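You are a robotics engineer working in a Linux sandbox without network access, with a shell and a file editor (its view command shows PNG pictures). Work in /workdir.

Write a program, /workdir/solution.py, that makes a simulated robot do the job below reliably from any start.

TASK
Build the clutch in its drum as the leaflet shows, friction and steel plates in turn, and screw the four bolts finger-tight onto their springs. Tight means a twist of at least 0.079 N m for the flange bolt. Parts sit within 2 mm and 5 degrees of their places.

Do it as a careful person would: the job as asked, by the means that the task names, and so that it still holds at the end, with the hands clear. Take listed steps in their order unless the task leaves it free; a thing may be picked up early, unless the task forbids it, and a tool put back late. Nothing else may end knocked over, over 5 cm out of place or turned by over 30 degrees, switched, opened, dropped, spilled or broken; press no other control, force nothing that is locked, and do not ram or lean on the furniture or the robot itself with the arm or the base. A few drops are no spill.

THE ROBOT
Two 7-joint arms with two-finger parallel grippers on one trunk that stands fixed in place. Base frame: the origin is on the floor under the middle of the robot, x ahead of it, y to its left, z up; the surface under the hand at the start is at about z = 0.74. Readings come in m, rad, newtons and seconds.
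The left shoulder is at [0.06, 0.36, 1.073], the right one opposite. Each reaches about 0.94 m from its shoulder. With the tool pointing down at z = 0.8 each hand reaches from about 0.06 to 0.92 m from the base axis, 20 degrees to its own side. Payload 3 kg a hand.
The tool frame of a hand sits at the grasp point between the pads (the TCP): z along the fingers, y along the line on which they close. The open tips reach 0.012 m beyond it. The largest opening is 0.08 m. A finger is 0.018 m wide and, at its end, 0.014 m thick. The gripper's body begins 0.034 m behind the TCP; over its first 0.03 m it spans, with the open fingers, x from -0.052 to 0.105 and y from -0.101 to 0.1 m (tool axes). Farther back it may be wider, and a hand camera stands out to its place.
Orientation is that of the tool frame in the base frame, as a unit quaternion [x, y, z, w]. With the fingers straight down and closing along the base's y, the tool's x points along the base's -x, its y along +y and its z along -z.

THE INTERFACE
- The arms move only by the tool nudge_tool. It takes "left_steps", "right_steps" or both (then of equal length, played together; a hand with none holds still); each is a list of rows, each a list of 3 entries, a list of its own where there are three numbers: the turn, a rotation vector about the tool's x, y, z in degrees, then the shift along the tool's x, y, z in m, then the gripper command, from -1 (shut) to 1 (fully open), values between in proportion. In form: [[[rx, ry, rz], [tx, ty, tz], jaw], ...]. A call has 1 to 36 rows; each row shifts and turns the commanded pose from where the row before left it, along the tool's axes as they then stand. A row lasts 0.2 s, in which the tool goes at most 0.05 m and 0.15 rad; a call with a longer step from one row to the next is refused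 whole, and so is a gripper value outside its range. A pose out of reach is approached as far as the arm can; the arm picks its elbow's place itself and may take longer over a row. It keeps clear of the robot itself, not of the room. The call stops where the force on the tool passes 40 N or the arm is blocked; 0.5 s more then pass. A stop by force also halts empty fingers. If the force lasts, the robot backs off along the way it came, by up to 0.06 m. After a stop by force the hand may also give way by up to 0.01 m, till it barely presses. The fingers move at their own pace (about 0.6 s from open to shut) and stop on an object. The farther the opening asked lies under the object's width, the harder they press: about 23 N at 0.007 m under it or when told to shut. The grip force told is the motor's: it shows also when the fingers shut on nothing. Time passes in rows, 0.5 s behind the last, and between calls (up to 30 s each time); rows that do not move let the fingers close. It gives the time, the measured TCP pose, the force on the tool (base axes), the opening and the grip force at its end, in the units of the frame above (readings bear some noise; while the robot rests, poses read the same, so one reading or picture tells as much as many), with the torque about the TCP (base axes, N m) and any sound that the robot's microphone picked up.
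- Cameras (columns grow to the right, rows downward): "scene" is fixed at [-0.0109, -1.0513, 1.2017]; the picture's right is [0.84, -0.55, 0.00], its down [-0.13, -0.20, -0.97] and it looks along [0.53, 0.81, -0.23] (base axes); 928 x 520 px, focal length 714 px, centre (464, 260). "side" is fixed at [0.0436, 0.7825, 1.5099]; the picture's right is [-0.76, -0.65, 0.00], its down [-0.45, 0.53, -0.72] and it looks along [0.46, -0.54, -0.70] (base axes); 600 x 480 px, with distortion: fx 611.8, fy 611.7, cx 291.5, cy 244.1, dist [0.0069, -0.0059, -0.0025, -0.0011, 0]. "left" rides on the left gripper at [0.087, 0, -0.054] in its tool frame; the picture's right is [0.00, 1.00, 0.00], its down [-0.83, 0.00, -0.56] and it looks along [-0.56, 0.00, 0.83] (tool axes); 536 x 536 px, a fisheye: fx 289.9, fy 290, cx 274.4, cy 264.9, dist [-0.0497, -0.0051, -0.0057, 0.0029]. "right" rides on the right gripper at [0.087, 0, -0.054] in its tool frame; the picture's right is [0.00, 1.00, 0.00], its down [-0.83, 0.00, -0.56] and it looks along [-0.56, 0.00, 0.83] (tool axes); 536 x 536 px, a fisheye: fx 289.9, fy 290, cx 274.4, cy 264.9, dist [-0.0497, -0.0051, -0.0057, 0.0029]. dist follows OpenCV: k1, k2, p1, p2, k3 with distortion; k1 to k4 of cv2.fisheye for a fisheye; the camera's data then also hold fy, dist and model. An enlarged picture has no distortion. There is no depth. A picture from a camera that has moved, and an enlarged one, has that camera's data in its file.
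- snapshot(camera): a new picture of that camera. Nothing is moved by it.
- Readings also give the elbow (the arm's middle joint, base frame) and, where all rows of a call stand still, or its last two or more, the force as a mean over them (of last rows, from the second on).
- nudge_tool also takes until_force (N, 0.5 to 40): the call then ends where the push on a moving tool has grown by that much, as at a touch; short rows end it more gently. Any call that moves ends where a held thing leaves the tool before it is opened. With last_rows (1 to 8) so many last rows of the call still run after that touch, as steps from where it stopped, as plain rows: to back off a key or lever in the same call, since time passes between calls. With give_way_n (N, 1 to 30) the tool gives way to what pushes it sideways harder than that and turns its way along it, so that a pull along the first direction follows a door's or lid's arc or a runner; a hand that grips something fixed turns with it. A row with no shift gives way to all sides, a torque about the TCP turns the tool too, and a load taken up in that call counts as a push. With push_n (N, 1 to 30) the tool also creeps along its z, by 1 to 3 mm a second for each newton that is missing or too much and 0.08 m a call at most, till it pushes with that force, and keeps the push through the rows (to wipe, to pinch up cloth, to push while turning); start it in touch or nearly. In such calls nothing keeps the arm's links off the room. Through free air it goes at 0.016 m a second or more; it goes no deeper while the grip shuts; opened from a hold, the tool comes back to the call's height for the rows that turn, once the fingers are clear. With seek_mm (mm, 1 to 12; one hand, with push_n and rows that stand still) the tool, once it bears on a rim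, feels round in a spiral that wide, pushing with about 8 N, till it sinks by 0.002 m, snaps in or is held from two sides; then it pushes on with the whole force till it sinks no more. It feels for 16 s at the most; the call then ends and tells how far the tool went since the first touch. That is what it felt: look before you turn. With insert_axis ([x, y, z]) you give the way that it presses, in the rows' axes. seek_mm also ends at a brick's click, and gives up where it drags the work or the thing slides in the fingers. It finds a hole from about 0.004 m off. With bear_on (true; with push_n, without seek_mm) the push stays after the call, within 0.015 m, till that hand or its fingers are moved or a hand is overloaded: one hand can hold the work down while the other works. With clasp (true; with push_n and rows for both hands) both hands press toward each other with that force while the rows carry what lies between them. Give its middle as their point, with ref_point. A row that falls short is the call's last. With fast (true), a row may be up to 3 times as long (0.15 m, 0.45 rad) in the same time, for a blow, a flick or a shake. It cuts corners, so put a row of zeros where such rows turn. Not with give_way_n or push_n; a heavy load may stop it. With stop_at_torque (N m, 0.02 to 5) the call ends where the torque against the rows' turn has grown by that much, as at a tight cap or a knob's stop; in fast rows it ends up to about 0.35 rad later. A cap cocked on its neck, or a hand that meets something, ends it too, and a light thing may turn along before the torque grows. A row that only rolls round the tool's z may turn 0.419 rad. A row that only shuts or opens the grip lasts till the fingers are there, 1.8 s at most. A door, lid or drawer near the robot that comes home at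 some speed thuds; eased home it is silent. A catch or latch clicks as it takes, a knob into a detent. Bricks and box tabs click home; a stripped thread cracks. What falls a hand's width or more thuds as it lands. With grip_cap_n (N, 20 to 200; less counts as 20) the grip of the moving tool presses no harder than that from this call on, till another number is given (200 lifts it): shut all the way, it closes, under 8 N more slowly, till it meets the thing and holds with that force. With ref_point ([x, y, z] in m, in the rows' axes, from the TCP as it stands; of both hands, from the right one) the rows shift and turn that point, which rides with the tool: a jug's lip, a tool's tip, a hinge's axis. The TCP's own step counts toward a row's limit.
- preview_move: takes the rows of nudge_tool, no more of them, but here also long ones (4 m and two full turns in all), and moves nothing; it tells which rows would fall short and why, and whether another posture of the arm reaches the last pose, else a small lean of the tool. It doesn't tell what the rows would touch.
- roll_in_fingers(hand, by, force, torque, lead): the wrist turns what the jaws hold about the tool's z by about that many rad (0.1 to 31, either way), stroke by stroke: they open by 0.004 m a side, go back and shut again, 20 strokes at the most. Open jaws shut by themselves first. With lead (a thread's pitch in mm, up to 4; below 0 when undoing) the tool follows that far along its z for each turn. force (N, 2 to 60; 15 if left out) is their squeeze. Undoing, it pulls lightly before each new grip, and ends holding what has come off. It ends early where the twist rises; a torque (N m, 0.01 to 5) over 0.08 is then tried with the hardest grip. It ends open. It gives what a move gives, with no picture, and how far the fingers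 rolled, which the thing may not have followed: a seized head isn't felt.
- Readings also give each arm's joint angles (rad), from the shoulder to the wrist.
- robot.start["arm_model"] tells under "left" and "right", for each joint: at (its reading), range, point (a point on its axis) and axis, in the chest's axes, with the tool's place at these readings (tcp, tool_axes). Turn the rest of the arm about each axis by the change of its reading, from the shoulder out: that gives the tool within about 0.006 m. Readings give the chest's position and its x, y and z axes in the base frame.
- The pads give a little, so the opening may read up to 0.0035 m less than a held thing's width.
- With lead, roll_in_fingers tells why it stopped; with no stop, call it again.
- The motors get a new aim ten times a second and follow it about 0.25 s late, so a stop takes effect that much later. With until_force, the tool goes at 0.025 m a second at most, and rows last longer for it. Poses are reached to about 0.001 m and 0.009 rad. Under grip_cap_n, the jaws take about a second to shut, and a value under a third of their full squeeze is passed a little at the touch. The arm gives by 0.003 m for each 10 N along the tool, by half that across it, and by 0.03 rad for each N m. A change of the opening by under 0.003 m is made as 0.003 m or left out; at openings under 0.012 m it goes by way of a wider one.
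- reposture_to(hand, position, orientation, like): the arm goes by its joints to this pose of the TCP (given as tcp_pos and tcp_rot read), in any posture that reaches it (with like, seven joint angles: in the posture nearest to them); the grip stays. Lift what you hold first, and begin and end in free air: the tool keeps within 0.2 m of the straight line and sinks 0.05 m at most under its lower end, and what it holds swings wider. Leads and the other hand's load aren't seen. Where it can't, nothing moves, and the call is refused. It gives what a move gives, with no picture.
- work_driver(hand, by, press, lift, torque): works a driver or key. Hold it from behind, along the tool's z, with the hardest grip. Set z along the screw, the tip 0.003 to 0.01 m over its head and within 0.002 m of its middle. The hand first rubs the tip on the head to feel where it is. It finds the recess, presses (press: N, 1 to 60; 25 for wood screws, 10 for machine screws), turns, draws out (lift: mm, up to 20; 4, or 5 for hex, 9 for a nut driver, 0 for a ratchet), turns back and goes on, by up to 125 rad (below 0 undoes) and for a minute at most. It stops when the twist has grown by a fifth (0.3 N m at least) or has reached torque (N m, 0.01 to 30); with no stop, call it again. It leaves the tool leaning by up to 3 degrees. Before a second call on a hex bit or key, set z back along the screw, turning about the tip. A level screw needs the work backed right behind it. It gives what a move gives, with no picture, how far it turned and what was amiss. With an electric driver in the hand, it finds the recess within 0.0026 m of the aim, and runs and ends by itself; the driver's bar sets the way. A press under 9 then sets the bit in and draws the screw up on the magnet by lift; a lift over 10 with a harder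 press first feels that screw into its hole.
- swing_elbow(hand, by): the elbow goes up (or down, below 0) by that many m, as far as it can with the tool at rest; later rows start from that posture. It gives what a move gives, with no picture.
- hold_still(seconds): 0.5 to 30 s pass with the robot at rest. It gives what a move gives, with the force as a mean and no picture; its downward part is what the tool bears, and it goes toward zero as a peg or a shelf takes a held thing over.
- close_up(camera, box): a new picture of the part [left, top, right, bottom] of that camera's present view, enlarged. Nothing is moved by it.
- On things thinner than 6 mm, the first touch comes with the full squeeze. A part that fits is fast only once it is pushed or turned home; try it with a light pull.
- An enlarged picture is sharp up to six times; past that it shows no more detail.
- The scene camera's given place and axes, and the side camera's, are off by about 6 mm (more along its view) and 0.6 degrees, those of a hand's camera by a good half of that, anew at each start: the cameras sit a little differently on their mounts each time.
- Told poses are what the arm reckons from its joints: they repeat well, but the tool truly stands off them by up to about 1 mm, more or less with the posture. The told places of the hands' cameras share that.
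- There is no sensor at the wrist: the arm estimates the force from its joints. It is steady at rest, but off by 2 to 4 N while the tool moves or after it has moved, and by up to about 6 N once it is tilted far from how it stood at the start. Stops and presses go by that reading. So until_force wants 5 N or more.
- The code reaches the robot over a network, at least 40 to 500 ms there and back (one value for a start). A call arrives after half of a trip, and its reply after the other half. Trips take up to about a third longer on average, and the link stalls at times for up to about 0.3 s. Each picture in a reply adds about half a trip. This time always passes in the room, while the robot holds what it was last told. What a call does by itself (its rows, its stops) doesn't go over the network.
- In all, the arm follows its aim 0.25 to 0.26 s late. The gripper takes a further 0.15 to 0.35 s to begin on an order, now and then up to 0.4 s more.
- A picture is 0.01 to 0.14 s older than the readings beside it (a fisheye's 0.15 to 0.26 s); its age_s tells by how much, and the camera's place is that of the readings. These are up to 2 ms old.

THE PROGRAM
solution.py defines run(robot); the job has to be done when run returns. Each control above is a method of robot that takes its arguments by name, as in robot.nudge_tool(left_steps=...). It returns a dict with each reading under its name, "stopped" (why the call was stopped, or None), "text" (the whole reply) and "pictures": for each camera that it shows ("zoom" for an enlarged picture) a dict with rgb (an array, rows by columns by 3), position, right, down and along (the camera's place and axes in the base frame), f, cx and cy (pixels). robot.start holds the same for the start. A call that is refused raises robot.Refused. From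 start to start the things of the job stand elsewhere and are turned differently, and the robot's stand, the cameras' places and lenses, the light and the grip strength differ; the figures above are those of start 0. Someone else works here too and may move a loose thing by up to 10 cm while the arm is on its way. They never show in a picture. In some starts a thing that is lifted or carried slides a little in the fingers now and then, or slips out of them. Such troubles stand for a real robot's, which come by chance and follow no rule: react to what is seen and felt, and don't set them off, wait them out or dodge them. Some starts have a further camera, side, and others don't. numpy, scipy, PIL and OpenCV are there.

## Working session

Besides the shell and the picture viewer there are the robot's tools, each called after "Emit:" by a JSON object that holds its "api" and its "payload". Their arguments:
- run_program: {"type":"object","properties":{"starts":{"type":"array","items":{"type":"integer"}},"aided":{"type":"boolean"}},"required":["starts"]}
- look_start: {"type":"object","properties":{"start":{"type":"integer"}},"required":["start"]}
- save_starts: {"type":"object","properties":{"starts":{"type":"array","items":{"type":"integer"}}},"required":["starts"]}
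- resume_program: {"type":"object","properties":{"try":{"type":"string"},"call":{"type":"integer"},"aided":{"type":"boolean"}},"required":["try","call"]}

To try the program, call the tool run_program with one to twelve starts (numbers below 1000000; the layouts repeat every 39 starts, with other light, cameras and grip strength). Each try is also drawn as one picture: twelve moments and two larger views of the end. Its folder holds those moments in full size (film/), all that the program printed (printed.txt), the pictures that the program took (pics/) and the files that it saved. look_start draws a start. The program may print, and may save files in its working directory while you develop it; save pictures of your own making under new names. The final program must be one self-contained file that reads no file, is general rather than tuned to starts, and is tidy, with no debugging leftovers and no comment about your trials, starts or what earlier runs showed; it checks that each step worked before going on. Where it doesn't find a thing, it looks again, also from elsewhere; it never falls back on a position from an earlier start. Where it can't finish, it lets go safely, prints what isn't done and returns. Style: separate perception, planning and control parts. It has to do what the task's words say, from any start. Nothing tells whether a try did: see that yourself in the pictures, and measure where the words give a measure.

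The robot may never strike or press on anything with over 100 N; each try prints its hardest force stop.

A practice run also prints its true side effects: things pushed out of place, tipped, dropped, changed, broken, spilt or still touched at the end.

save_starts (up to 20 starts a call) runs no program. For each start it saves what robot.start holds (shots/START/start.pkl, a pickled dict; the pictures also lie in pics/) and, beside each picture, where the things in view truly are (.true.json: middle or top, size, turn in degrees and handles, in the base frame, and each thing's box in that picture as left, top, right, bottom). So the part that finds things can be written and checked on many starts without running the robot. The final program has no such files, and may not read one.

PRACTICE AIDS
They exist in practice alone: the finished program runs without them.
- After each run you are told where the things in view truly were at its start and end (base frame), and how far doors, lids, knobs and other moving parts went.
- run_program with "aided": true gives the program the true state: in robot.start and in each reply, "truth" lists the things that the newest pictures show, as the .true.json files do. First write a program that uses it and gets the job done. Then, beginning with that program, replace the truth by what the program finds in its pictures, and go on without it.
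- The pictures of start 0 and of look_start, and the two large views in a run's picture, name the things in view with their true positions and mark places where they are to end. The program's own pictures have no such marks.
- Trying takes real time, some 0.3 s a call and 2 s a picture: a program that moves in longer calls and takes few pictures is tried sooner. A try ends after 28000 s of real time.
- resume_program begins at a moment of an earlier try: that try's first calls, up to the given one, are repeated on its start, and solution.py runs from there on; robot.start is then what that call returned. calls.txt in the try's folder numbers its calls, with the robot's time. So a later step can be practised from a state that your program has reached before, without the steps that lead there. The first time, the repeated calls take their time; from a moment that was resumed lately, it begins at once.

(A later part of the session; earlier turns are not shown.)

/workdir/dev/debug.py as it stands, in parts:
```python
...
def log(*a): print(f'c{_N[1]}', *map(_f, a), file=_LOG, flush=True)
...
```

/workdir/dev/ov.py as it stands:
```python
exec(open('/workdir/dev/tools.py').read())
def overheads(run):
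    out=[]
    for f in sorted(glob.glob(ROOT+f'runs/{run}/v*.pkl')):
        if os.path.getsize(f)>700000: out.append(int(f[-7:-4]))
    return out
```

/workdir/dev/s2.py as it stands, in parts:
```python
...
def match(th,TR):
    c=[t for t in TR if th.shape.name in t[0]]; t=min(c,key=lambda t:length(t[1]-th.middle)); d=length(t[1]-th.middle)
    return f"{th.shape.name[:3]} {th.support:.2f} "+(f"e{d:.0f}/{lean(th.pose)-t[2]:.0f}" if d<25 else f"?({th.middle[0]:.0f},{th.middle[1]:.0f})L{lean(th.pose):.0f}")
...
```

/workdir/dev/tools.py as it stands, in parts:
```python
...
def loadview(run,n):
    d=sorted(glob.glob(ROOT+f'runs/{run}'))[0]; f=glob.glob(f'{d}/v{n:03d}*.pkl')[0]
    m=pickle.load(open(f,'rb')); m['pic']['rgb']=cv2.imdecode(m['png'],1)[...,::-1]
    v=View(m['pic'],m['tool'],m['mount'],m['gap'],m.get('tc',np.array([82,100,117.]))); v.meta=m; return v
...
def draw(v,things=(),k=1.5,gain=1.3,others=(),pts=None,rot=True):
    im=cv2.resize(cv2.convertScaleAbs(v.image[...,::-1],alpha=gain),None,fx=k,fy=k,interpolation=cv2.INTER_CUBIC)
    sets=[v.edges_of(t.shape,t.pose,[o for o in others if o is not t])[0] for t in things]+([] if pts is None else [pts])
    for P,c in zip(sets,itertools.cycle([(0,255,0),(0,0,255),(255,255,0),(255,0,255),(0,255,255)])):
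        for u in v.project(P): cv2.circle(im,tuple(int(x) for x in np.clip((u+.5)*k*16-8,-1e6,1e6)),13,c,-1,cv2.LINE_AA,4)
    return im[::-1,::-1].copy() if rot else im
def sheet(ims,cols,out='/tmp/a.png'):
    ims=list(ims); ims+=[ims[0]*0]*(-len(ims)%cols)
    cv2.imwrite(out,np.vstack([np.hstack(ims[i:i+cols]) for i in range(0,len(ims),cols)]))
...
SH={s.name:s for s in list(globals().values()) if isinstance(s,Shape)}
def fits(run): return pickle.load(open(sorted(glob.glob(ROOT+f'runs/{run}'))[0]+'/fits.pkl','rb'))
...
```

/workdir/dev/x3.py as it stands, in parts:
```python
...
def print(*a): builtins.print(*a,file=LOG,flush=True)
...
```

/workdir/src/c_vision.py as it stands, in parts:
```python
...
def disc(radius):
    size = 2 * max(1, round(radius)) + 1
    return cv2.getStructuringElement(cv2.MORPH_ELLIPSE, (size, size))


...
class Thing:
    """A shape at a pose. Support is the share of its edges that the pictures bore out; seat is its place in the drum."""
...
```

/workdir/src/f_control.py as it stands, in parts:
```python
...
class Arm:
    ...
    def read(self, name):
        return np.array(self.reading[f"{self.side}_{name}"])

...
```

Emit:
{"api": "run_program", "payload": {"starts": [32,33,49], "aided": true}}

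```text
start 32: the program ran to its end; ended at 990 s after 297 calls; force stops 0; side effects: none; picture: runs/023_start32/film.png
truly, at the start (base frame, m): splined hub middle [0.564, 0.291, 0.763], turned -89.0 degrees; brown friction plate middle [0.596, 0.443, 0.758], turned -85.0 degrees; steel plate middle [0.606, -0.034, 0.758], turned -85.0 degrees; brown friction plate middle [0.585, 0.59, 0.758], turned -71.0 degrees; steel plate middle [0.606, -0.175, 0.758], turned -75.0 degrees; brown friction plate middle [0.748, 0.455, 0.758], turned -57.0 degrees; steel plate middle [0.758, -0.034, 0.758], turned -65.0 degrees; brown friction plate middle [0.736, 0.602, 0.758], turned -43.0 degrees; webbed pressure plate middle [0.811, -0.232, 0.758], turned -71.0 degrees; lifter pin middle [0.504, -0.059, 0.753], turned -44.0 degrees; blue spring middle [0.499, 0.056, 0.753], turned 112.0 degrees; blue spring middle [0.692, 0.306, 0.748], turned -1.0 degrees; blue spring middle [0.63, 0.172, 0.762], turned 62.0 degrees; blue spring middle [0.754, 0.082, 0.753], turned -163.0 degrees; flange bolt middle [0.641, 0.126, 0.754], turned -92.0 degrees; flange bolt middle [0.75, 0.276, 0.762], turned 97.0 degrees
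truly, at the end (base frame, m): splined hub middle [0.747, 0.2, 0.797], turned -93.0 degrees; brown friction plate middle [0.596, 0.443, 0.758], turned -85.0 degrees; steel plate middle [0.606, -0.034, 0.758], turned -85.0 degrees; brown friction plate middle [0.585, 0.59, 0.758], turned -71.0 degrees; steel plate middle [0.606, -0.175, 0.758], turned -75.0 degrees; brown friction plate middle [0.748, 0.455, 0.758], turned -57.0 degrees; steel plate middle [0.758, -0.034, 0.758], turned -65.0 degrees; brown friction plate middle [0.736, 0.602, 0.758], turned -43.0 degrees; webbed pressure plate middle [0.811, -0.232, 0.758], turned -71.0 degrees; lifter pin middle [0.504, -0.059, 0.753], turned -44.0 degrees; blue spring middle [0.499, 0.056, 0.753], turned 112.0 degrees; blue spring middle [0.692, 0.306, 0.748], turned -1.0 degrees; blue spring middle [0.63, 0.172, 0.762], turned 62.0 degrees; blue spring middle [0.754, 0.082, 0.753], turned -163.0 degrees; flange bolt middle [0.765, 0.18, 0.826], turned -121.0 degrees; flange bolt middle [0.75, 0.276, 0.762], turned 97.0 degrees
Not fitted: bolt, friction plate, steel plate, friction plate, steel plate, friction plate, steel plate, friction plate, lifter pin, pressure plate, spring, spring, spring, spring.

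start 33: the program ran to its end; ended at 941 s after 298 calls; force stops 0; side effects: none; picture: runs/023_start33/film.png
truly, at the start (base frame, m): splined hub middle [0.625, 0.225, 0.763], turned -78.0 degrees; brown friction plate middle [0.638, 0.419, 0.758], turned -91.0 degrees; steel plate middle [0.636, -0.089, 0.758], turned -86.0 degrees; brown friction plate middle [0.639, 0.567, 0.758], turned -77.0 degrees; steel plate middle [0.634, -0.23, 0.758], turned -76.0 degrees; brown friction plate middle [0.79, 0.418, 0.758], turned -63.0 degrees; steel plate middle [0.788, -0.091, 0.758], turned -66.0 degrees; brown friction plate middle [0.791, 0.566, 0.758], turned -49.0 degrees; webbed pressure plate middle [0.786, -0.232, 0.76], turned -71.0 degrees; lifter pin middle [0.762, 0.254, 0.753], turned -141.0 degrees; blue spring middle [0.536, 0.178, 0.753], turned -10.0 degrees; blue spring middle [0.739, 0.206, 0.761], turned -20.0 degrees; blue spring middle [0.811, 0.257, 0.748], turned 2.0 degrees; blue spring middle [0.522, -0.017, 0.753], turned -57.0 degrees; flange bolt middle [0.715, 0.152, 0.762], turned -177.0 degrees; flange bolt middle [0.657, 0.067, 0.763], turned -135.0 degrees
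truly, at the end (base frame, m): splined hub middle [0.797, 0.15, 0.797], turned -93.0 degrees; brown friction plate middle [0.638, 0.419, 0.758], turned -91.0 degrees; steel plate middle [0.636, -0.089, 0.758], turned -86.0 degrees; brown friction plate middle [0.639, 0.567, 0.758], turned -77.0 degrees; steel plate middle [0.634, -0.23, 0.758], turned -76.0 degrees; brown friction plate middle [0.79, 0.418, 0.758], turned -63.0 degrees; steel plate middle [0.788, -0.091, 0.758], turned -66.0 degrees; brown friction plate middle [0.791, 0.566, 0.758], turned -49.0 degrees; webbed pressure plate middle [0.786, -0.232, 0.76], turned -71.0 degrees; lifter pin middle [0.762, 0.254, 0.753], turned -141.0 degrees; blue spring middle [0.536, 0.178, 0.753], turned -10.0 degrees; blue spring middle [0.739, 0.206, 0.761], turned -20.0 degrees; blue spring middle [0.811, 0.257, 0.748], turned 2.0 degrees; blue spring middle [0.522, -0.017, 0.753], turned -57.0 degrees; flange bolt middle [0.715, 0.152, 0.762], turned -177.0 degrees; flange bolt middle [0.777, 0.132, 0.826], turned -124.0 degrees
Not fitted: bolt, friction plate, steel plate, friction plate, steel plate, friction plate, steel plate, friction plate, lifter pin, pressure plate, spring, spring, spring, spring.

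start 49: the program ran to its end; ended at 944 s after 293 calls; force stops 0; side effects: none; picture: runs/023_start49/film.png
truly, at the start (base frame, m): splined hub middle [0.528, 0.276, 0.763], turned -83.0 degrees; brown friction plate middle [0.584, 0.471, 0.758], turned -98.0 degrees; steel plate middle [0.601, -0.068, 0.758], turned -84.0 degrees; brown friction plate middle [0.604, 0.617, 0.758], turned -84.0 degrees; steel plate middle [0.602, -0.208, 0.758], turned -75.0 degrees; brown friction plate middle [0.735, 0.45, 0.758], turned -70.0 degrees; steel plate middle [0.753, -0.067, 0.758], turned -65.0 degrees; brown friction plate middle [0.755, 0.596, 0.758], turned -56.0 degrees; webbed pressure plate middle [0.78, -0.214, 0.76], turned 80.0 degrees; lifter pin middle [0.799, 0.274, 0.761], turned -72.0 degrees; blue spring middle [0.681, 0.258, 0.761], turned 27.0 degrees; blue spring middle [0.706, 0.133, 0.761], turned -28.0 degrees; blue spring middle [0.424, 0.035, 0.753], turned -81.0 degrees; blue spring middle [0.624, 0.171, 0.762], turned -37.0 degrees; flange bolt middle [0.619, 0.046, 0.752], turned -175.0 degrees; flange bolt middle [0.808, 0.147, 0.762], turned -110.0 degrees
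truly, at the end (base frame, m): splined hub middle [0.747, 0.2, 0.797], turned -93.0 degrees; brown friction plate middle [0.584, 0.471, 0.758], turned -98.0 degrees; steel plate middle [0.601, -0.068, 0.758], turned -84.0 degrees; brown friction plate middle [0.604, 0.617, 0.758], turned -84.0 degrees; steel plate middle [0.602, -0.208, 0.758], turned -75.0 degrees; brown friction plate middle [0.735, 0.45, 0.758], turned -70.0 degrees; steel plate middle [0.753, -0.067, 0.758], turned -65.0 degrees; brown friction plate middle [0.755, 0.596, 0.758], turned -56.0 degrees; webbed pressure plate middle [0.78, -0.214, 0.76], turned 80.0 degrees; lifter pin middle [0.799, 0.274, 0.761], turned -72.0 degrees; blue spring middle [0.681, 0.258, 0.761], turned 27.0 degrees; blue spring middle [0.706, 0.133, 0.761], turned -28.0 degrees; blue spring middle [0.424, 0.035, 0.753], turned -81.0 degrees; blue spring middle [0.624, 0.171, 0.762], turned -37.0 degrees; flange bolt middle [0.619, 0.046, 0.752], turned -175.0 degrees; flange bolt middle [0.727, 0.182, 0.826], turned -98.0 degrees
Not fitted: bolt, friction plate, steel plate, friction plate, steel plate, friction plate, steel plate, friction plate, lifter pin, pressure plate, spring, spring, spring, spring.
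```

```bash
cd /workdir; for r in 32 33 49; do echo == $r; grep -E "ROLL|TEST|SETBACK|CRASH|sound|heard" runs/023_start$r/log.txt | cut -c1-170 | awk '$2=="TEST" && $3!="open" && $3!="shut"{printf "%s:%s:%s:%s ",$3,$4,$6,$NF; next}{print}'; done
```

```text
== 32
c103 ROLL 40 0.12 19.72 7 t 257.90 tcp (727.0 218.9 848.6) [0.75, 0.276, 0.762] turn 97.0 None
c105 ROLL 40 0.12 15.71 6 t 319.30 tcp (726.4 219.1 847.9) [0.75, 0.276, 0.762] turn 97.0 None
c107 ROLL 40 0.12 2.37 3 t 343.80 tcp (727.3 218.4 848.2) [0.75, 0.276, 0.762] turn 97.0 the twist at the wrist rose to the torque asked for
c124 TEST open 0.040 [0.75, 0.276, 0.762] turn 97.0
c125 TEST shut 0.050 gap 12.80 grip 19.60
24.71:0.130:12.80:97.0 22.96:-0.090:12.80:97.0 21.43:-0.040:12.80:97.0 19.81:0.130:12.80:97.0 18.53:0.180:12.60:97.0 16.68:0.070:12.60:97.0 15.40:0.070:12.60:97.0 13.78:0.170:12.50:97.0 12.40:0.150:12.50:97.0 10.91:0.060:12.40:97.0 9.29:0.020:12.30:97.0 7.91:0.130:12.20:97.0 c151 TEST open 0.160 [0.75, 0.276, 0.762] turn 97.0
c173 ROLL 60 0.12 19.55 7 t 518.20 tcp (763.8 180.4 848.6) [0.765, 0.18, 0.829] turn -161.0 None
c175 ROLL 60 0.12 15.71 6 t 583.10 tcp (764.5 180.3 847.2) [0.765, 0.18, 0.827] turn 18.0 None
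c177 ROLL 60 0.12 4.45 7 t 641.70 tcp (764.6 180.5 848.2) [0.765, 0.18, 0.826] turn -121.0 the twist at the wrist rose to the torque asked for
c194 TEST open 0.030 [0.765, 0.18, 0.826] turn -121.0
c195 TEST shut 0.030 gap 12.80 grip 19.90
27.66:-0.040:12.80:-121.0 25.88:-0.080:12.80:-121.0 24.82:-0.020:12.80:-121.0 23.32:0.110:12.80:-121.0 21.79:-0.010:12.60:-121.0 20.28:-0.110:12.60:-121.0 18.53:0.000:12.60:-121.0 17.02:0.180:12.50:-121.0 15.63:0.120:12.50:-121.0 14.01:0.170:12.40:-121.0 12.40:0.100:12.30:-121.0 11.02:0.030:12.10:-120.0 c221 TEST open 0.070 [0.765, 0.18, 0.826] turn -120.0
c245 ROLL 25 0.12 19.72 7 t 815.10 tcp (726.2 181.7 849.0) [0.765, 0.18, 0.826] turn -121.0 None
c247 ROLL 25 0.12 15.71 6 t 874.90 tcp (726.1 181.9 848.6) [0.765, 0.18, 0.826] turn -121.0 None
c249 ROLL 25 0.12 4.26 6 t 920.50 tcp (726.2 182.0 848.9) [0.765, 0.18, 0.826] turn -121.0 the twist at the wrist rose to the torque asked for
c266 TEST open 0.240 [0.765, 0.18, 0.826] turn -121.0
c267 TEST shut 0.270 gap 12.80 grip 20.00
24.24:0.170:12.80:-121.0 22.37:0.220:12.80:-121.0 21.20:0.300:12.80:-121.0 19.70:0.100:12.80:-121.0 17.95:0.190:12.60:-121.0 16.55:0.300:12.60:-121.0 14.95:0.180:12.60:-121.0 13.55:0.140:12.50:-121.0 12.06:0.070:12.50:-121.0 10.44:0.020:12.40:-121.0 8.83:-0.100:12.20:-121.0 7.45:-0.130:12.10:-121.0 c293 TEST open -0.100 [0.765, 0.18, 0.826] turn -121.0
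== 33
c103 ROLL 40 0.12 19.55 7 t 262.80 tcp (777.6 168.5 847.4) [0.715, 0.152, 0.762] turn -177.0 None
c105 ROLL 40 0.12 15.71 6 t 324.00 tcp (776.9 168.9 846.2) [0.715, 0.152, 0.762] turn -177.0 None
c107 ROLL 40 0.12 2.37 3 t 348.50 tcp (777.5 168.4 846.8) [0.715, 0.152, 0.762] turn -177.0 the twist at the wrist rose to the torque asked for
c122 TEST open -0.010 [0.715, 0.152, 0.762] turn -177.0
c123 TEST shut -0.060 gap 12.60 grip 31.30
25.65:0.090:12.60:-177.0 24.13:0.100:12.60:-177.0 22.60:0.030:12.60:-177.0 21.20:0.060:12.60:-177.0 19.45:0.070:12.60:-177.0 17.83:0.070:12.60:-177.0 16.55:0.040:12.20:-177.0 14.70:0.000:12.20:-177.0 13.21:0.040:12.20:-177.0 11.93:0.040:12.20:-177.0 10.44:0.030:12.20:-177.0 9.06:-0.010:11.90:-177.0 c149 TEST open 0.020 [0.715, 0.152, 0.762] turn -177.0
c178 ROLL 60 0.12 19.55 7 t 534.30 tcp (814.9 129.3 847.6) [0.715, 0.152, 0.762] turn -177.0 None
c180 ROLL 60 0.12 15.71 6 t 598.60 tcp (814.7 129.8 844.7) [0.715, 0.152, 0.762] turn -177.0 None
c182 ROLL 60 0.12 2.36 3 t 624.50 tcp (814.8 130.0 844.3) [0.715, 0.152, 0.762] turn -177.0 the twist at the wrist rose to the torque asked for
c197 TEST open 0.220 [0.715, 0.152, 0.762] turn -177.0
c198 TEST shut 0.230 gap 12.20 grip 31.90
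25.07:0.260:12.20:-177.0 23.65:0.270:12.20:-177.0 22.37:0.260:12.20:-177.0 20.85:0.230:12.20:-177.0 19.23:0.230:12.20:-177.0 17.72:0.200:12.20:-177.0 16.10:0.210:12.20:-177.0 14.59:0.170:12.20:-177.0 13.10:0.150:11.90:-177.0 11.48:0.110:11.90:-177.0 9.98:0.110:11.90:-177.0 8.49:0.080:11.50:-177.0 c224 TEST open -0.020 [0.715, 0.152, 0.762] turn -177.0
c246 ROLL 25 0.12 19.55 7 t 784.80 tcp (776.7 131.7 848.1) [0.777, 0.132, 0.829] turn -160.0 None
c248 ROLL 25 0.12 15.71 6 t 845.50 tcp (776.6 131.6 847.1) [0.777, 0.132, 0.827] turn 19.0 None
c250 ROLL 25 0.12 2.36 3 t 869.40 tcp (776.3 131.3 847.1) [0.777, 0.132, 0.826] turn -124.0 the twist at the wrist rose to the torque asked for
c267 TEST open 0.050 [0.777, 0.132, 0.826] turn -124.0
c268 TEST shut 0.030 gap 12.60 grip 30.60
23.79:0.140:12.60:-124.0 22.37:0.180:12.60:-124.0 20.98:0.170:12.60:-124.0 19.45:0.120:12.60:-124.0 17.95:0.110:12.60:-124.0 16.10:0.070:12.20:-124.0 14.82:0.090:12.20:-124.0 13.33:0.080:12.20:-124.0 11.71:0.060:12.20:-124.0 10.33:0.030:12.20:-124.0 8.83:0.020:11.90:-124.0 7.34:0.020:11.90:-124.0 c294 TEST open 0.050 [0.777, 0.132, 0.826] turn -124.0
== 49
c98 ROLL 40 0.12 19.72 7 t 254.00 tcp (727.2 218.7 848.1) [0.808, 0.147, 0.762] turn -110.0 None
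c100 ROLL 40 0.12 15.71 6 t 315.20 tcp (727.3 218.7 845.6) [0.808, 0.147, 0.762] turn -110.0 None
c102 ROLL 40 0.12 1.96 3 t 340.10 tcp (727.7 219.0 845.3) [0.808, 0.147, 0.762] turn -110.0 the twist at the wrist rose to the torque asked for
c117 TEST open -0.010 [0.808, 0.147, 0.762] turn -110.0
c118 TEST shut -0.010 gap 12.50 grip 39.40
25.54:0.140:12.50:-110.0 24.13:0.120:12.50:-110.0 22.60:0.100:12.50:-110.0 21.09:0.010:12.50:-110.0 19.34:0.060:12.50:-110.0 17.95:0.080:12.50:-110.0 16.55:0.030:12.20:-110.0 15.06:-0.010:12.20:-110.0 13.21:0.020:12.20:-110.0 11.93:0.040:12.20:-110.0 10.44:0.070:12.00:-110.0 8.95:-0.040:11.70:-110.0 c144 TEST open 0.000 [0.808, 0.147, 0.762] turn -110.0
c165 ROLL 60 0.12 19.72 7 t 503.60 tcp (764.7 180.0 847.4) [0.808, 0.147, 0.762] turn -110.0 None
c167 ROLL 60 0.12 15.53 6 t 568.10 tcp (765.1 179.9 846.0) [0.808, 0.147, 0.762] turn -110.0 None
c169 ROLL 60 0.12 2.36 3 t 594.00 tcp (764.7 179.6 846.2) [0.808, 0.147, 0.762] turn -110.0 the twist at the wrist rose to the torque asked for
c184 TEST open -0.040 [0.808, 0.147, 0.762] turn -110.0
c185 TEST shut -0.080 gap 12.50 grip 39.80
28.24:0.070:12.50:-110.0 26.82:0.050:12.50:-110.0 25.07:0.040:12.50:-110.0 23.54:-0.050:12.50:-110.0 21.79:-0.060:12.50:-110.0 20.62:-0.060:12.50:-110.0 18.89:-0.120:12.20:-110.0 17.38:-0.110:12.20:-110.0 16.10:-0.010:12.20:-110.0 14.25:0.000:12.20:-110.0 12.74:-0.060:12.00:-110.0 11.36:-0.150:12.00:-110.0 c211 TEST open -0.120 [0.808, 0.147, 0.762] turn -110.0
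c242 ROLL 25 0.12 19.72 7 t 789.50 tcp (726.9 181.9 849.3) [0.727, 0.182, 0.829] turn -148.0 None
c244 ROLL 25 0.12 15.71 6 t 849.60 tcp (726.6 182.1 847.5) [0.727, 0.182, 0.826] turn 27.0 None
c246 ROLL 25 0.12 2.57 3 t 876.50 tcp (726.3 181.8 847.6) [0.727, 0.182, 0.826] turn -98.0 the twist at the wrist rose to the torque asked for
c262 TEST open -0.010 [0.727, 0.182, 0.826] turn -98.0
c263 TEST shut -0.020 gap 12.50 grip 39.00
-10.10:0.080:12.50:-99.0 -11.82:0.040:12.50:-99.0 -13.10:0.070:12.50:-99.0 -14.48:0.010:12.50:-99.0 -16.21:0.050:12.50:-99.0 -17.72:0.000:12.50:-98.0 -19.45:0.070:12.20:-98.0 -20.73:-0.010:12.20:-98.0 -22.26:-0.050:12.20:-98.0 -23.90:-0.080:12.00:-98.0 -25.29:-0.170:12.00:-98.0 -26.82:-0.130:11.70:-98.0 c289 TEST open -0.110 [0.727, 0.182, 0.826] turn -98.0
```

```bash
cd /workdir && cat > /tmp/t1.py <<'EOF'
exec(open('/workdir/dev/ov.py').read())
ims=[]
run='022_start43'
for n in (74,75,117):
    v=loadview(run,n); ims.append(cv2.resize(draw(v,[],1),(520,520)))
print([t for t in v.meta['truth'] if 'hub' in str(t)])
for n in (49,56,63):
    v=loadview(run,n); c=v.colours
    m=cv2.morphologyEx(np.uint8(c['metal']),cv2.MORPH_OPEN,disc(3)); b=cv2.morphologyEx(np.uint8(c['brown']),cv2.MORPH_OPEN,disc(3))
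    im=cv2.convertScaleAbs(v.image[...,::-1],alpha=1.3); im2=im.copy(); im2[m>0]=(0,255,0); im2[b>0]=(255,0,255)
    ims.append(cv2.resize(cv2.addWeighted(im,.65,im2,.35,0)[:867],(520,520),interpolation=cv2.INTER_AREA))
sheet(ims,3)
EOF
python /tmp/t1.py
```

```text
[{'name': 'splined hub', 'centre': [0.598, 0.07, 0.782], 'size': [0.108, 0.108, 0.047], 'yaw': 49.0, 'tilt': 136, 'foot_top_z': [0.728, 0.837]}]
```

View /tmp/a.png

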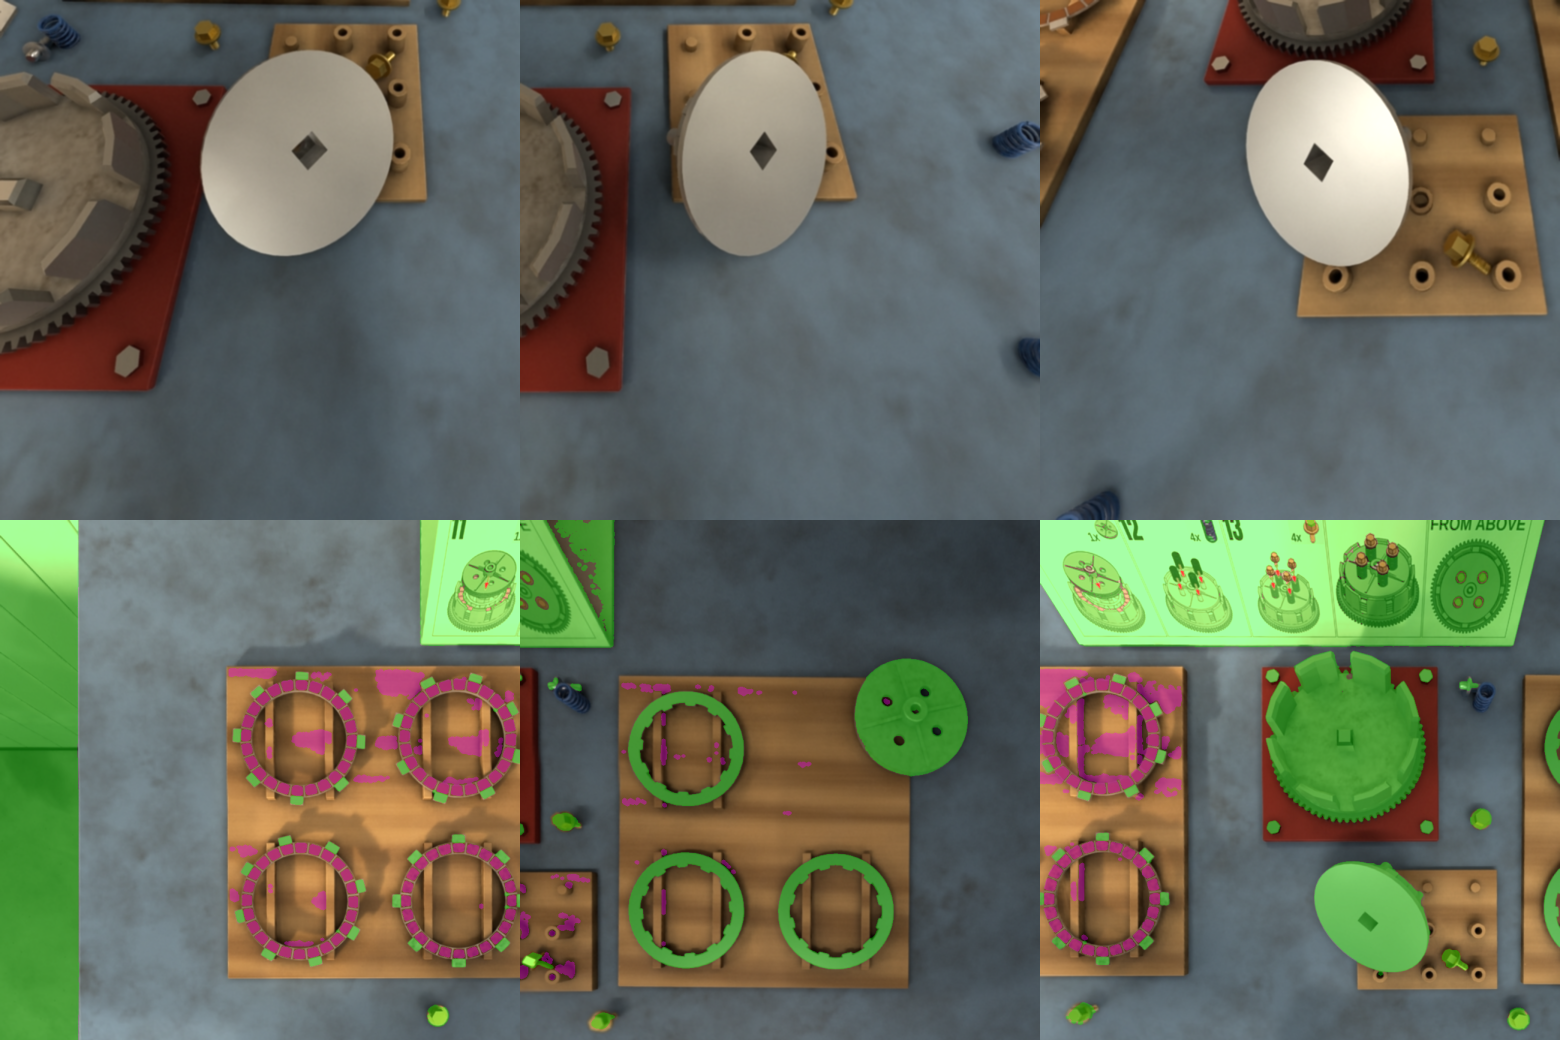

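```bash
cd /workdir && grep -B14 -A3 "c602 SETBACK" runs/022_start50/log.txt | cut -c1-190;  grep -A12 "PART 13" runs/022_start50/log.txt | tail -12| cut -c1-190; echo; grep -B5 "c328 SETBACK" runs/022_start49/log.txt | cut -c1-190; grep -B5 "c481 SETBACK" runs/022_start33/log.txt | cut -c1-190; grep -h "left the tool" runs/02[12]*/log.txt runs/018*/log.txt | grep -o "row [0-9]*" | sort -k2 -n | uniq -c | tr '\n' ' '
```

```text
c580     fit 411 spring [200, 201] (742.9 303.1 740.2 -0.0 0.5) s 0.62 err(-0.1 -0.8 0.2) T0
c580   pick spr left cost 1.99 grasp 0.00 w 16.40 firm seat (743.0 303.3 767.8 -30.0 0.6) -> (815.9 219.1 831.5 0.2 0.0)
c582     fit 412 spring [202] (742.6 303.6 740.8 -0.0 0.6) s 0.83 err(-0.3 -0.5 0.8) T0
c586     feel l miss (0.1 -0.1 -0.3) F (-0.1 0.4 0.6) j (-0.4 0.9 0.5 1.6 -0.6 0.8 -0.1)
c588     held gap 15.40
c590     fit 413 spring [203] (816.8 219.1 830.5 -158.8 0.5) s 0.84 
c590     slid (-0.9 -0.1 0.4 0.1 -1.0 0.0)
c591     fit 414 drum [204] (797.2 199.7 740.8 0.2 0.0) s 0.75 
c591     play 0.11 -0.05 -90.40
c595     feel l miss (0.4 -0.0 1.0) F (0.0 -0.6 2.7) j (-0.1 1.1 0.5 1.1 -0.5 1.1 0.4)
c595     let go (816.9 218.7 804.6 -0.4 0.1) tool (-0.6 0.7)
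c602     fit 415 spring [205, 206] (816.4 218.8 805.7 0.2 1.1) s 0.74 err(-0.8 -0.1 0.7) T0
c602   seated True
c602 PART 13 spring t 1551.90 cpu 373.33
c602 SETBACK the spring cannot be brought to the drum
c637     fit 426 bolt [230, 231] (714.1 89.8 741.5 -9.0 67.5) s 0.68 
c637     fit 427 bolt [230, 231] (700.9 93.1 731.5 -128.9 18.1) s 0.41 
c637     fit 428 bolt [230, 231] (700.8 93.3 731.4 -128.8 17.7) s 0.41 
c645     fit 452 spring [234, 235] (833.8 126.9 747.9 0.1 1.4) s 0.66 err(-0.4 -0.4 -0.1) T0
c645     fit 453 spring [234, 235] (833.7 126.8 748.0 0.0 1.4) s 0.66 err(-0.4 -0.5 -0.0) T0
c645     fit 454 spring [234, 235] (833.7 126.8 748.0 0.0 1.5) s 0.66 err(-0.4 -0.5 -0.0) T0
c645     fit 455 spring [234, 235] (833.7 126.8 748.0 0.0 1.4) s 0.66 err(-0.4 -0.5 -0.0) T0
c645     fit 456 spring [234, 235] (833.7 126.8 748.0 0.0 1.5) s 0.66 err(-0.4 -0.5 -0.0) T0
c645     fit 457 spring [234, 235] (833.7 126.8 748.0 0.0 1.4) s 0.66 err(-0.4 -0.5 -0.0) T0
c645     fit 458 spring [234, 235] (833.7 126.8 748.0 0.0 1.5) s 0.66 err(-0.4 -0.5 -0.0) T0
c645     fit 459 spring [234, 235] (833.6 126.6 747.8 0.0 0.8) s 0.69 err(-0.2 -0.3 -0.2) T0
c645     fit 460 spring [234, 235] (833.8 126.9 747.8 0.0 1.0) s 0.68 err(-0.3 -0.3 -0.2) T0
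c645   pick spr left cost 15.44 grasp 5.60 w 16.40 firm seat (836.4 124.0 779.7 140.0 4.7) -> (813.0 179.1 836.3 30.2 5.0)
c648     fit 461 spring [236] (833.7 126.9 747.8 0.0 0.9) s 0.69 err(-0.4 -0.4 -0.2) T0
c649     feel l miss (0.4 0.1 0.2) F (-0.1 0.3 1.8) j (0.0 1.4 0.8 0.7 -0.8 1.2 -3.4)

c326     fit 173 spring [101, 102] (422.5 35.1 740.5 0.0 2.7) s 0.50 err(-1.0 -0.2 0.5) T0
c326     fit 174 spring [101, 102] (423.0 34.4 741.3 0.0 0.5) s 0.53 err(-0.9 -0.7 1.3) T0
c326     fit 175 spring [101, 102] (422.9 34.4 741.1 0.0 0.7) s 0.53 err(-1.0 -0.6 1.1) T0
c326   pick spr left cost 1.30 grasp 0.00 w 16.40 firm seat (423.2 34.3 768.3 0.0 0.7) -> (727.3 219.4 831.3 -0.1 0.0)
c328     fit 176 spring [103] (425.3 31.6 743.3 0.0 0.7) s 0.00 
c328 SETBACK the spring has moved
c476   seated True
c476 PART 9 pressure plate t 1161.70 cpu 209.08
c479     fit 302 pressu [187] (786.1 -231.9 749.3 19.2 0.1) s 0.86 err(0.1 0.1 0.5) T0
c479   pick pre right cost 9.54 grasp 0.00 w 22.90 firm  (786.1 -231.9 776.3 19.2 0.1) -> (380.0 -0.0 767.4 0.0 0.0)
c481     fit 303 pressu [188] (784.5 -233.6 747.3 19.6 0.1) s 0.09 
c481 SETBACK the pressure plate has moved
      4 row 4      10 row 5       8 row 6       3 row 7       6 row 9       3 row 11       2 row 12       2 row 13       3 row 14       3 row 16       3 row 21       3 row 24       8 row 25 
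```

```bash
cd /workdir && cat > dev/stats.py <<'EOF'
import sys,re,collections,numpy as np
S=collections.defaultdict(list)
for run in sys.argv[1:]:
    L=open(run+'/log.txt').read().splitlines()
    for i,l in enumerate(L):
        m=re.match(r'c(\d+)\s+fit (\d+) (\w+) ?\w* (\[.*?\]) .* s ([\d.]+)',l)
        if not m or i+1>=len(L): continue
        nxt=L[i+1].split()[1]; prv=L[i-1].split()[1]
        kind='inspect' if nxt=='pick' else 'held' if nxt=='slid' else 'offset' if prv=='pick' else 'seated' if 'seated True' in L[i+1] else None
        if kind: S[kind,m[3]].append((float(m[5]),run.split('/')[-1].replace('_start',':')+' f'+m[2]))
for k in sorted(S):
    v=sorted(S[k]); print(*k,len(v),'med',v[len(v)//2][0],*[f'{a}({b})' for a,b in v[:4]])
EOF
python dev/stats.py runs/021_start* runs/022_start*; cat dev/show.py
```

```text
held bolt 53 med 0.87 0.71(022:32 f455) 0.73(021:26 f408) 0.76(021:13 f229) 0.76(021:37 f485)
held fricti 53 med 0.72 0.47(022:59 f150) 0.51(022:32 f249) 0.58(021:9 f222) 0.58(022:19 f225)
held hub 15 med 0.67 0.61(022:32 f126) 0.65(022:19 f123) 0.66(021:13 f128) 0.66(021:5 f109)
held lifter 15 med 0.81 0.71(022:32 f279) 0.75(022:50 f312) 0.78(022:49 f156) 0.78(022:54 f592)
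held pressu 20 med 0.7 0.61(022:32 f287) 0.63(022:49 f164) 0.64(021:26 f359) 0.66(021:9 f358)
held spring 48 med 0.84 0.69(022:49 f251) 0.79(021:11 f136) 0.79(022:33 f364) 0.8(021:13 f194)
held steel 46 med 0.7 0.38(022:59 f127) 0.53(022:33 f253) 0.58(021:13 f138) 0.59(022:54 f194)
inspect bolt 71 med 0.76 0.37(021:37 f483) 0.51(021:26 f406) 0.62(021:13 f228) 0.62(022:19 f474)
inspect fricti 64 med 0.89 0.57(021:4 f119) 0.6(021:37 f111) 0.63(022:19 f223) 0.65(022:59 f148)
inspect hub 19 med 0.75 0.69(021:13 f126) 0.69(022:54 f182) 0.71(022:32 f124) 0.71(022:49 f111)
inspect lifter 18 med 0.79 0.51(022:50 f325) 0.59(022:50 f310) 0.6(021:11 f181) 0.66(021:11 f185)
inspect pressu 26 med 0.81 0.73(021:26 f354) 0.75(022:19 f300) 0.75(022:54 f597) 0.75(022:54 f661)
inspect spring 66 med 0.65 0.49(021:26 f364) 0.52(021:37 f105) 0.53(022:49 f175) 0.53(022:54 f684)
inspect steel 55 med 0.85 0.69(021:26 f329) 0.69(022:54 f577) 0.7(021:13 f136) 0.7(021:13 f146)
offset bolt 65 med 0.87 0.5(022:50 f478) 0.74(022:32 f440) 0.74(022:50 f473) 0.75(022:50 f572)
offset fricti 64 med 0.87 0.45(021:37 f112) 0.46(021:26 f213) 0.47(022:59 f149) 0.52(022:19 f224)
offset hub 19 med 0.72 0.67(022:32 f125) 0.68(021:13 f127) 0.7(021:5 f108) 0.7(022:54 f183)
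offset lifter 17 med 0.88 0.75(022:50 f297) 0.78(021:11 f191) 0.79(022:50 f311) 0.82(022:32 f278)
offset pressu 26 med 0.8 0.09(022:33 f303) 0.72(021:26 f355) 0.73(022:19 f247) 0.73(022:54 f598)
offset spring 60 med 0.74 0.0(021:37 f360) 0.0(022:49 f176) 0.47(022:54 f843) 0.49(022:33 f350)
offset steel 55 med 0.87 0.73(021:13 f137) 0.73(021:13 f147) 0.74(021:13 f159) 0.75(021:26 f205)
seated bolt 48 med 0.78 0.63(021:13 f215) 0.65(021:5 f338) 0.66(022:49 f271) 0.68(021:5 f323)
seated fricti 54 med 0.82 0.73(021:13 f157) 0.74(021:26 f328) 0.77(021:13 f145) 0.77(021:26 f115)
seated hub 15 med 0.69 0.59(022:32 f128) 0.63(021:26 f110) 0.64(022:49 f115) 0.65(022:54 f186)
seated lifter 12 med 0.8 0.59(022:49 f158) 0.59(022:54 f594) 0.73(021:26 f353) 0.76(021:13 f174)
seated pressu 12 med 0.7 0.59(022:54 f665) 0.66(021:13 f182) 0.66(021:26 f361) 0.69(021:5 f254)
seated spring 48 med 0.81 0.67(021:9 f383) 0.68(022:32 f315) 0.68(022:49 f218) 0.68(022:54 f841)
seated steel 41 med 0.56 0.46(021:9 f345) 0.47(022:32 f246) 0.49(022:19 f222) 0.49(022:54 f198)
# usage: show.py run cols k items...   (item: fN fit, vN view)
exec(open('/workdir/dev/tools.py').read())
run,cols,k=sys.argv[1],int(sys.argv[2]),float(sys.argv[3]); d=sorted(glob.glob(ROOT+f'runs/{run}'))[0]
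F=pickle.load(open(d+'/fits.pkl','rb')) if os.path.exists(d+'/fits.pkl') else []
S={s.name:s for s in globals().values() if isinstance(s,Shape)}; ims=[]
for it in sys.argv[4:]:
    a,_,b=it[1:].partition('-')
    for n in range(int(a),int(b or a)+1):
        new=[draw(loadview(run,n),k=k)] if it[0]=='v' else [draw(loadview(run,i),[Thing(S[F[n][0]],F[n][1])],k=k) for i in F[n][2]]
        for im in new: cv2.putText(im,it[0]+str(n),(3,14),0,.5,(0,255,255))
        ims+=new
sheet(ims,cols)
```

```bash
cd /workdir && cat > dev/multi.py <<'EOF'
# usage: multi.py cols size run:start:fit ...
exec(open('/workdir/dev/tools.py').read())
ims=[]; n=int(sys.argv[2])
for a in sys.argv[3:]:
    r,s,f=a.split(':'); run=f'{r}_start{s}'; F=fits(run)[int(f)]
    v=loadview(run,F[2][0]); k=n/max(v.size); im=draw(v,[Thing(SH[F[0]],F[1])],k=k); out=np.zeros((n+2,n+2,3),np.uint8); out[:im.shape[0],:im.shape[1]]=im
    cv2.putText(out,a+f' {F[3]:.2f}',(3,14),0,.5,(0,255,255)); ims.append(out)
sheet(ims,int(sys.argv[1]))
EOF
python dev/multi.py 3 520 022:59:149 021:37:112 022:59:127 022:49:175 021:26:364 022:32:246; grep -B6 -A8 "fit 127 " runs/022_start59/log.txt | cut -c1-170
```

```text
c158     fit 124 steel  [59, 60] (704.1 -179.7 756.5 15.2 0.3) s 0.83 err(-0.9 0.3 -0.5) T0
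c158     fit 125 steel  [59, 60] (704.1 -179.7 756.5 15.2 0.3) s 0.83 err(-0.9 0.3 -0.5) T0
c158   pick ste left cost 7.97 grasp 3.33 w 13.20 firm seat (658.2 -191.4 767.8 -74.8 9.7) -> (846.2 153.1 820.7 -0.0 10.0)
c160     fit 126 steel  [61] (704.5 -180.1 756.2 15.1 0.1) s 0.90 err(-0.5 -0.1 -0.8) T0
c161     feel l miss (-0.2 -0.1 -0.2) F (0.7 0.7 2.0) j (0.6 1.3 0.2 0.8 -0.1 0.9 -0.6)
c163     held gap 12.40
c165     fit 127 steel  [62] (849.5 201.3 827.6 179.7 0.5) s 0.38 err(1.5 1.3 -2.4) T2
c165     slid (-0.3 0.9 3.6 0.3 0.2 0.2)
c166     fit 128 drum [63] (846.9 200.3 740.7 0.0 0.0) s 0.69 
c166     play -0.10 -0.42 -89.74
c171     feel l miss (-0.1 0.5 0.0) F (1.2 -1.2 0.4) j (0.3 1.1 -0.1 1.0 0.0 0.9 0.3)
c174     let go (847.1 200.2 810.8 -179.6 0.3) tool (0.6 10.1)
c181     fit 129 steel  [64, 65] (846.8 199.6 794.0 -179.5 1.6) s 0.45 err(-0.2 -0.4 0.0) T10
c181     fit 130 steel  [64, 65] (846.8 199.8 793.3 -179.5 9.7) s 0.83 err(-0.2 -0.3 -0.7) T10
c181     fit 131 steel  [64, 65] (847.0 200.3 795.7 179.6 1.4) s 0.46 err(-0.0 0.3 1.7) T10
```

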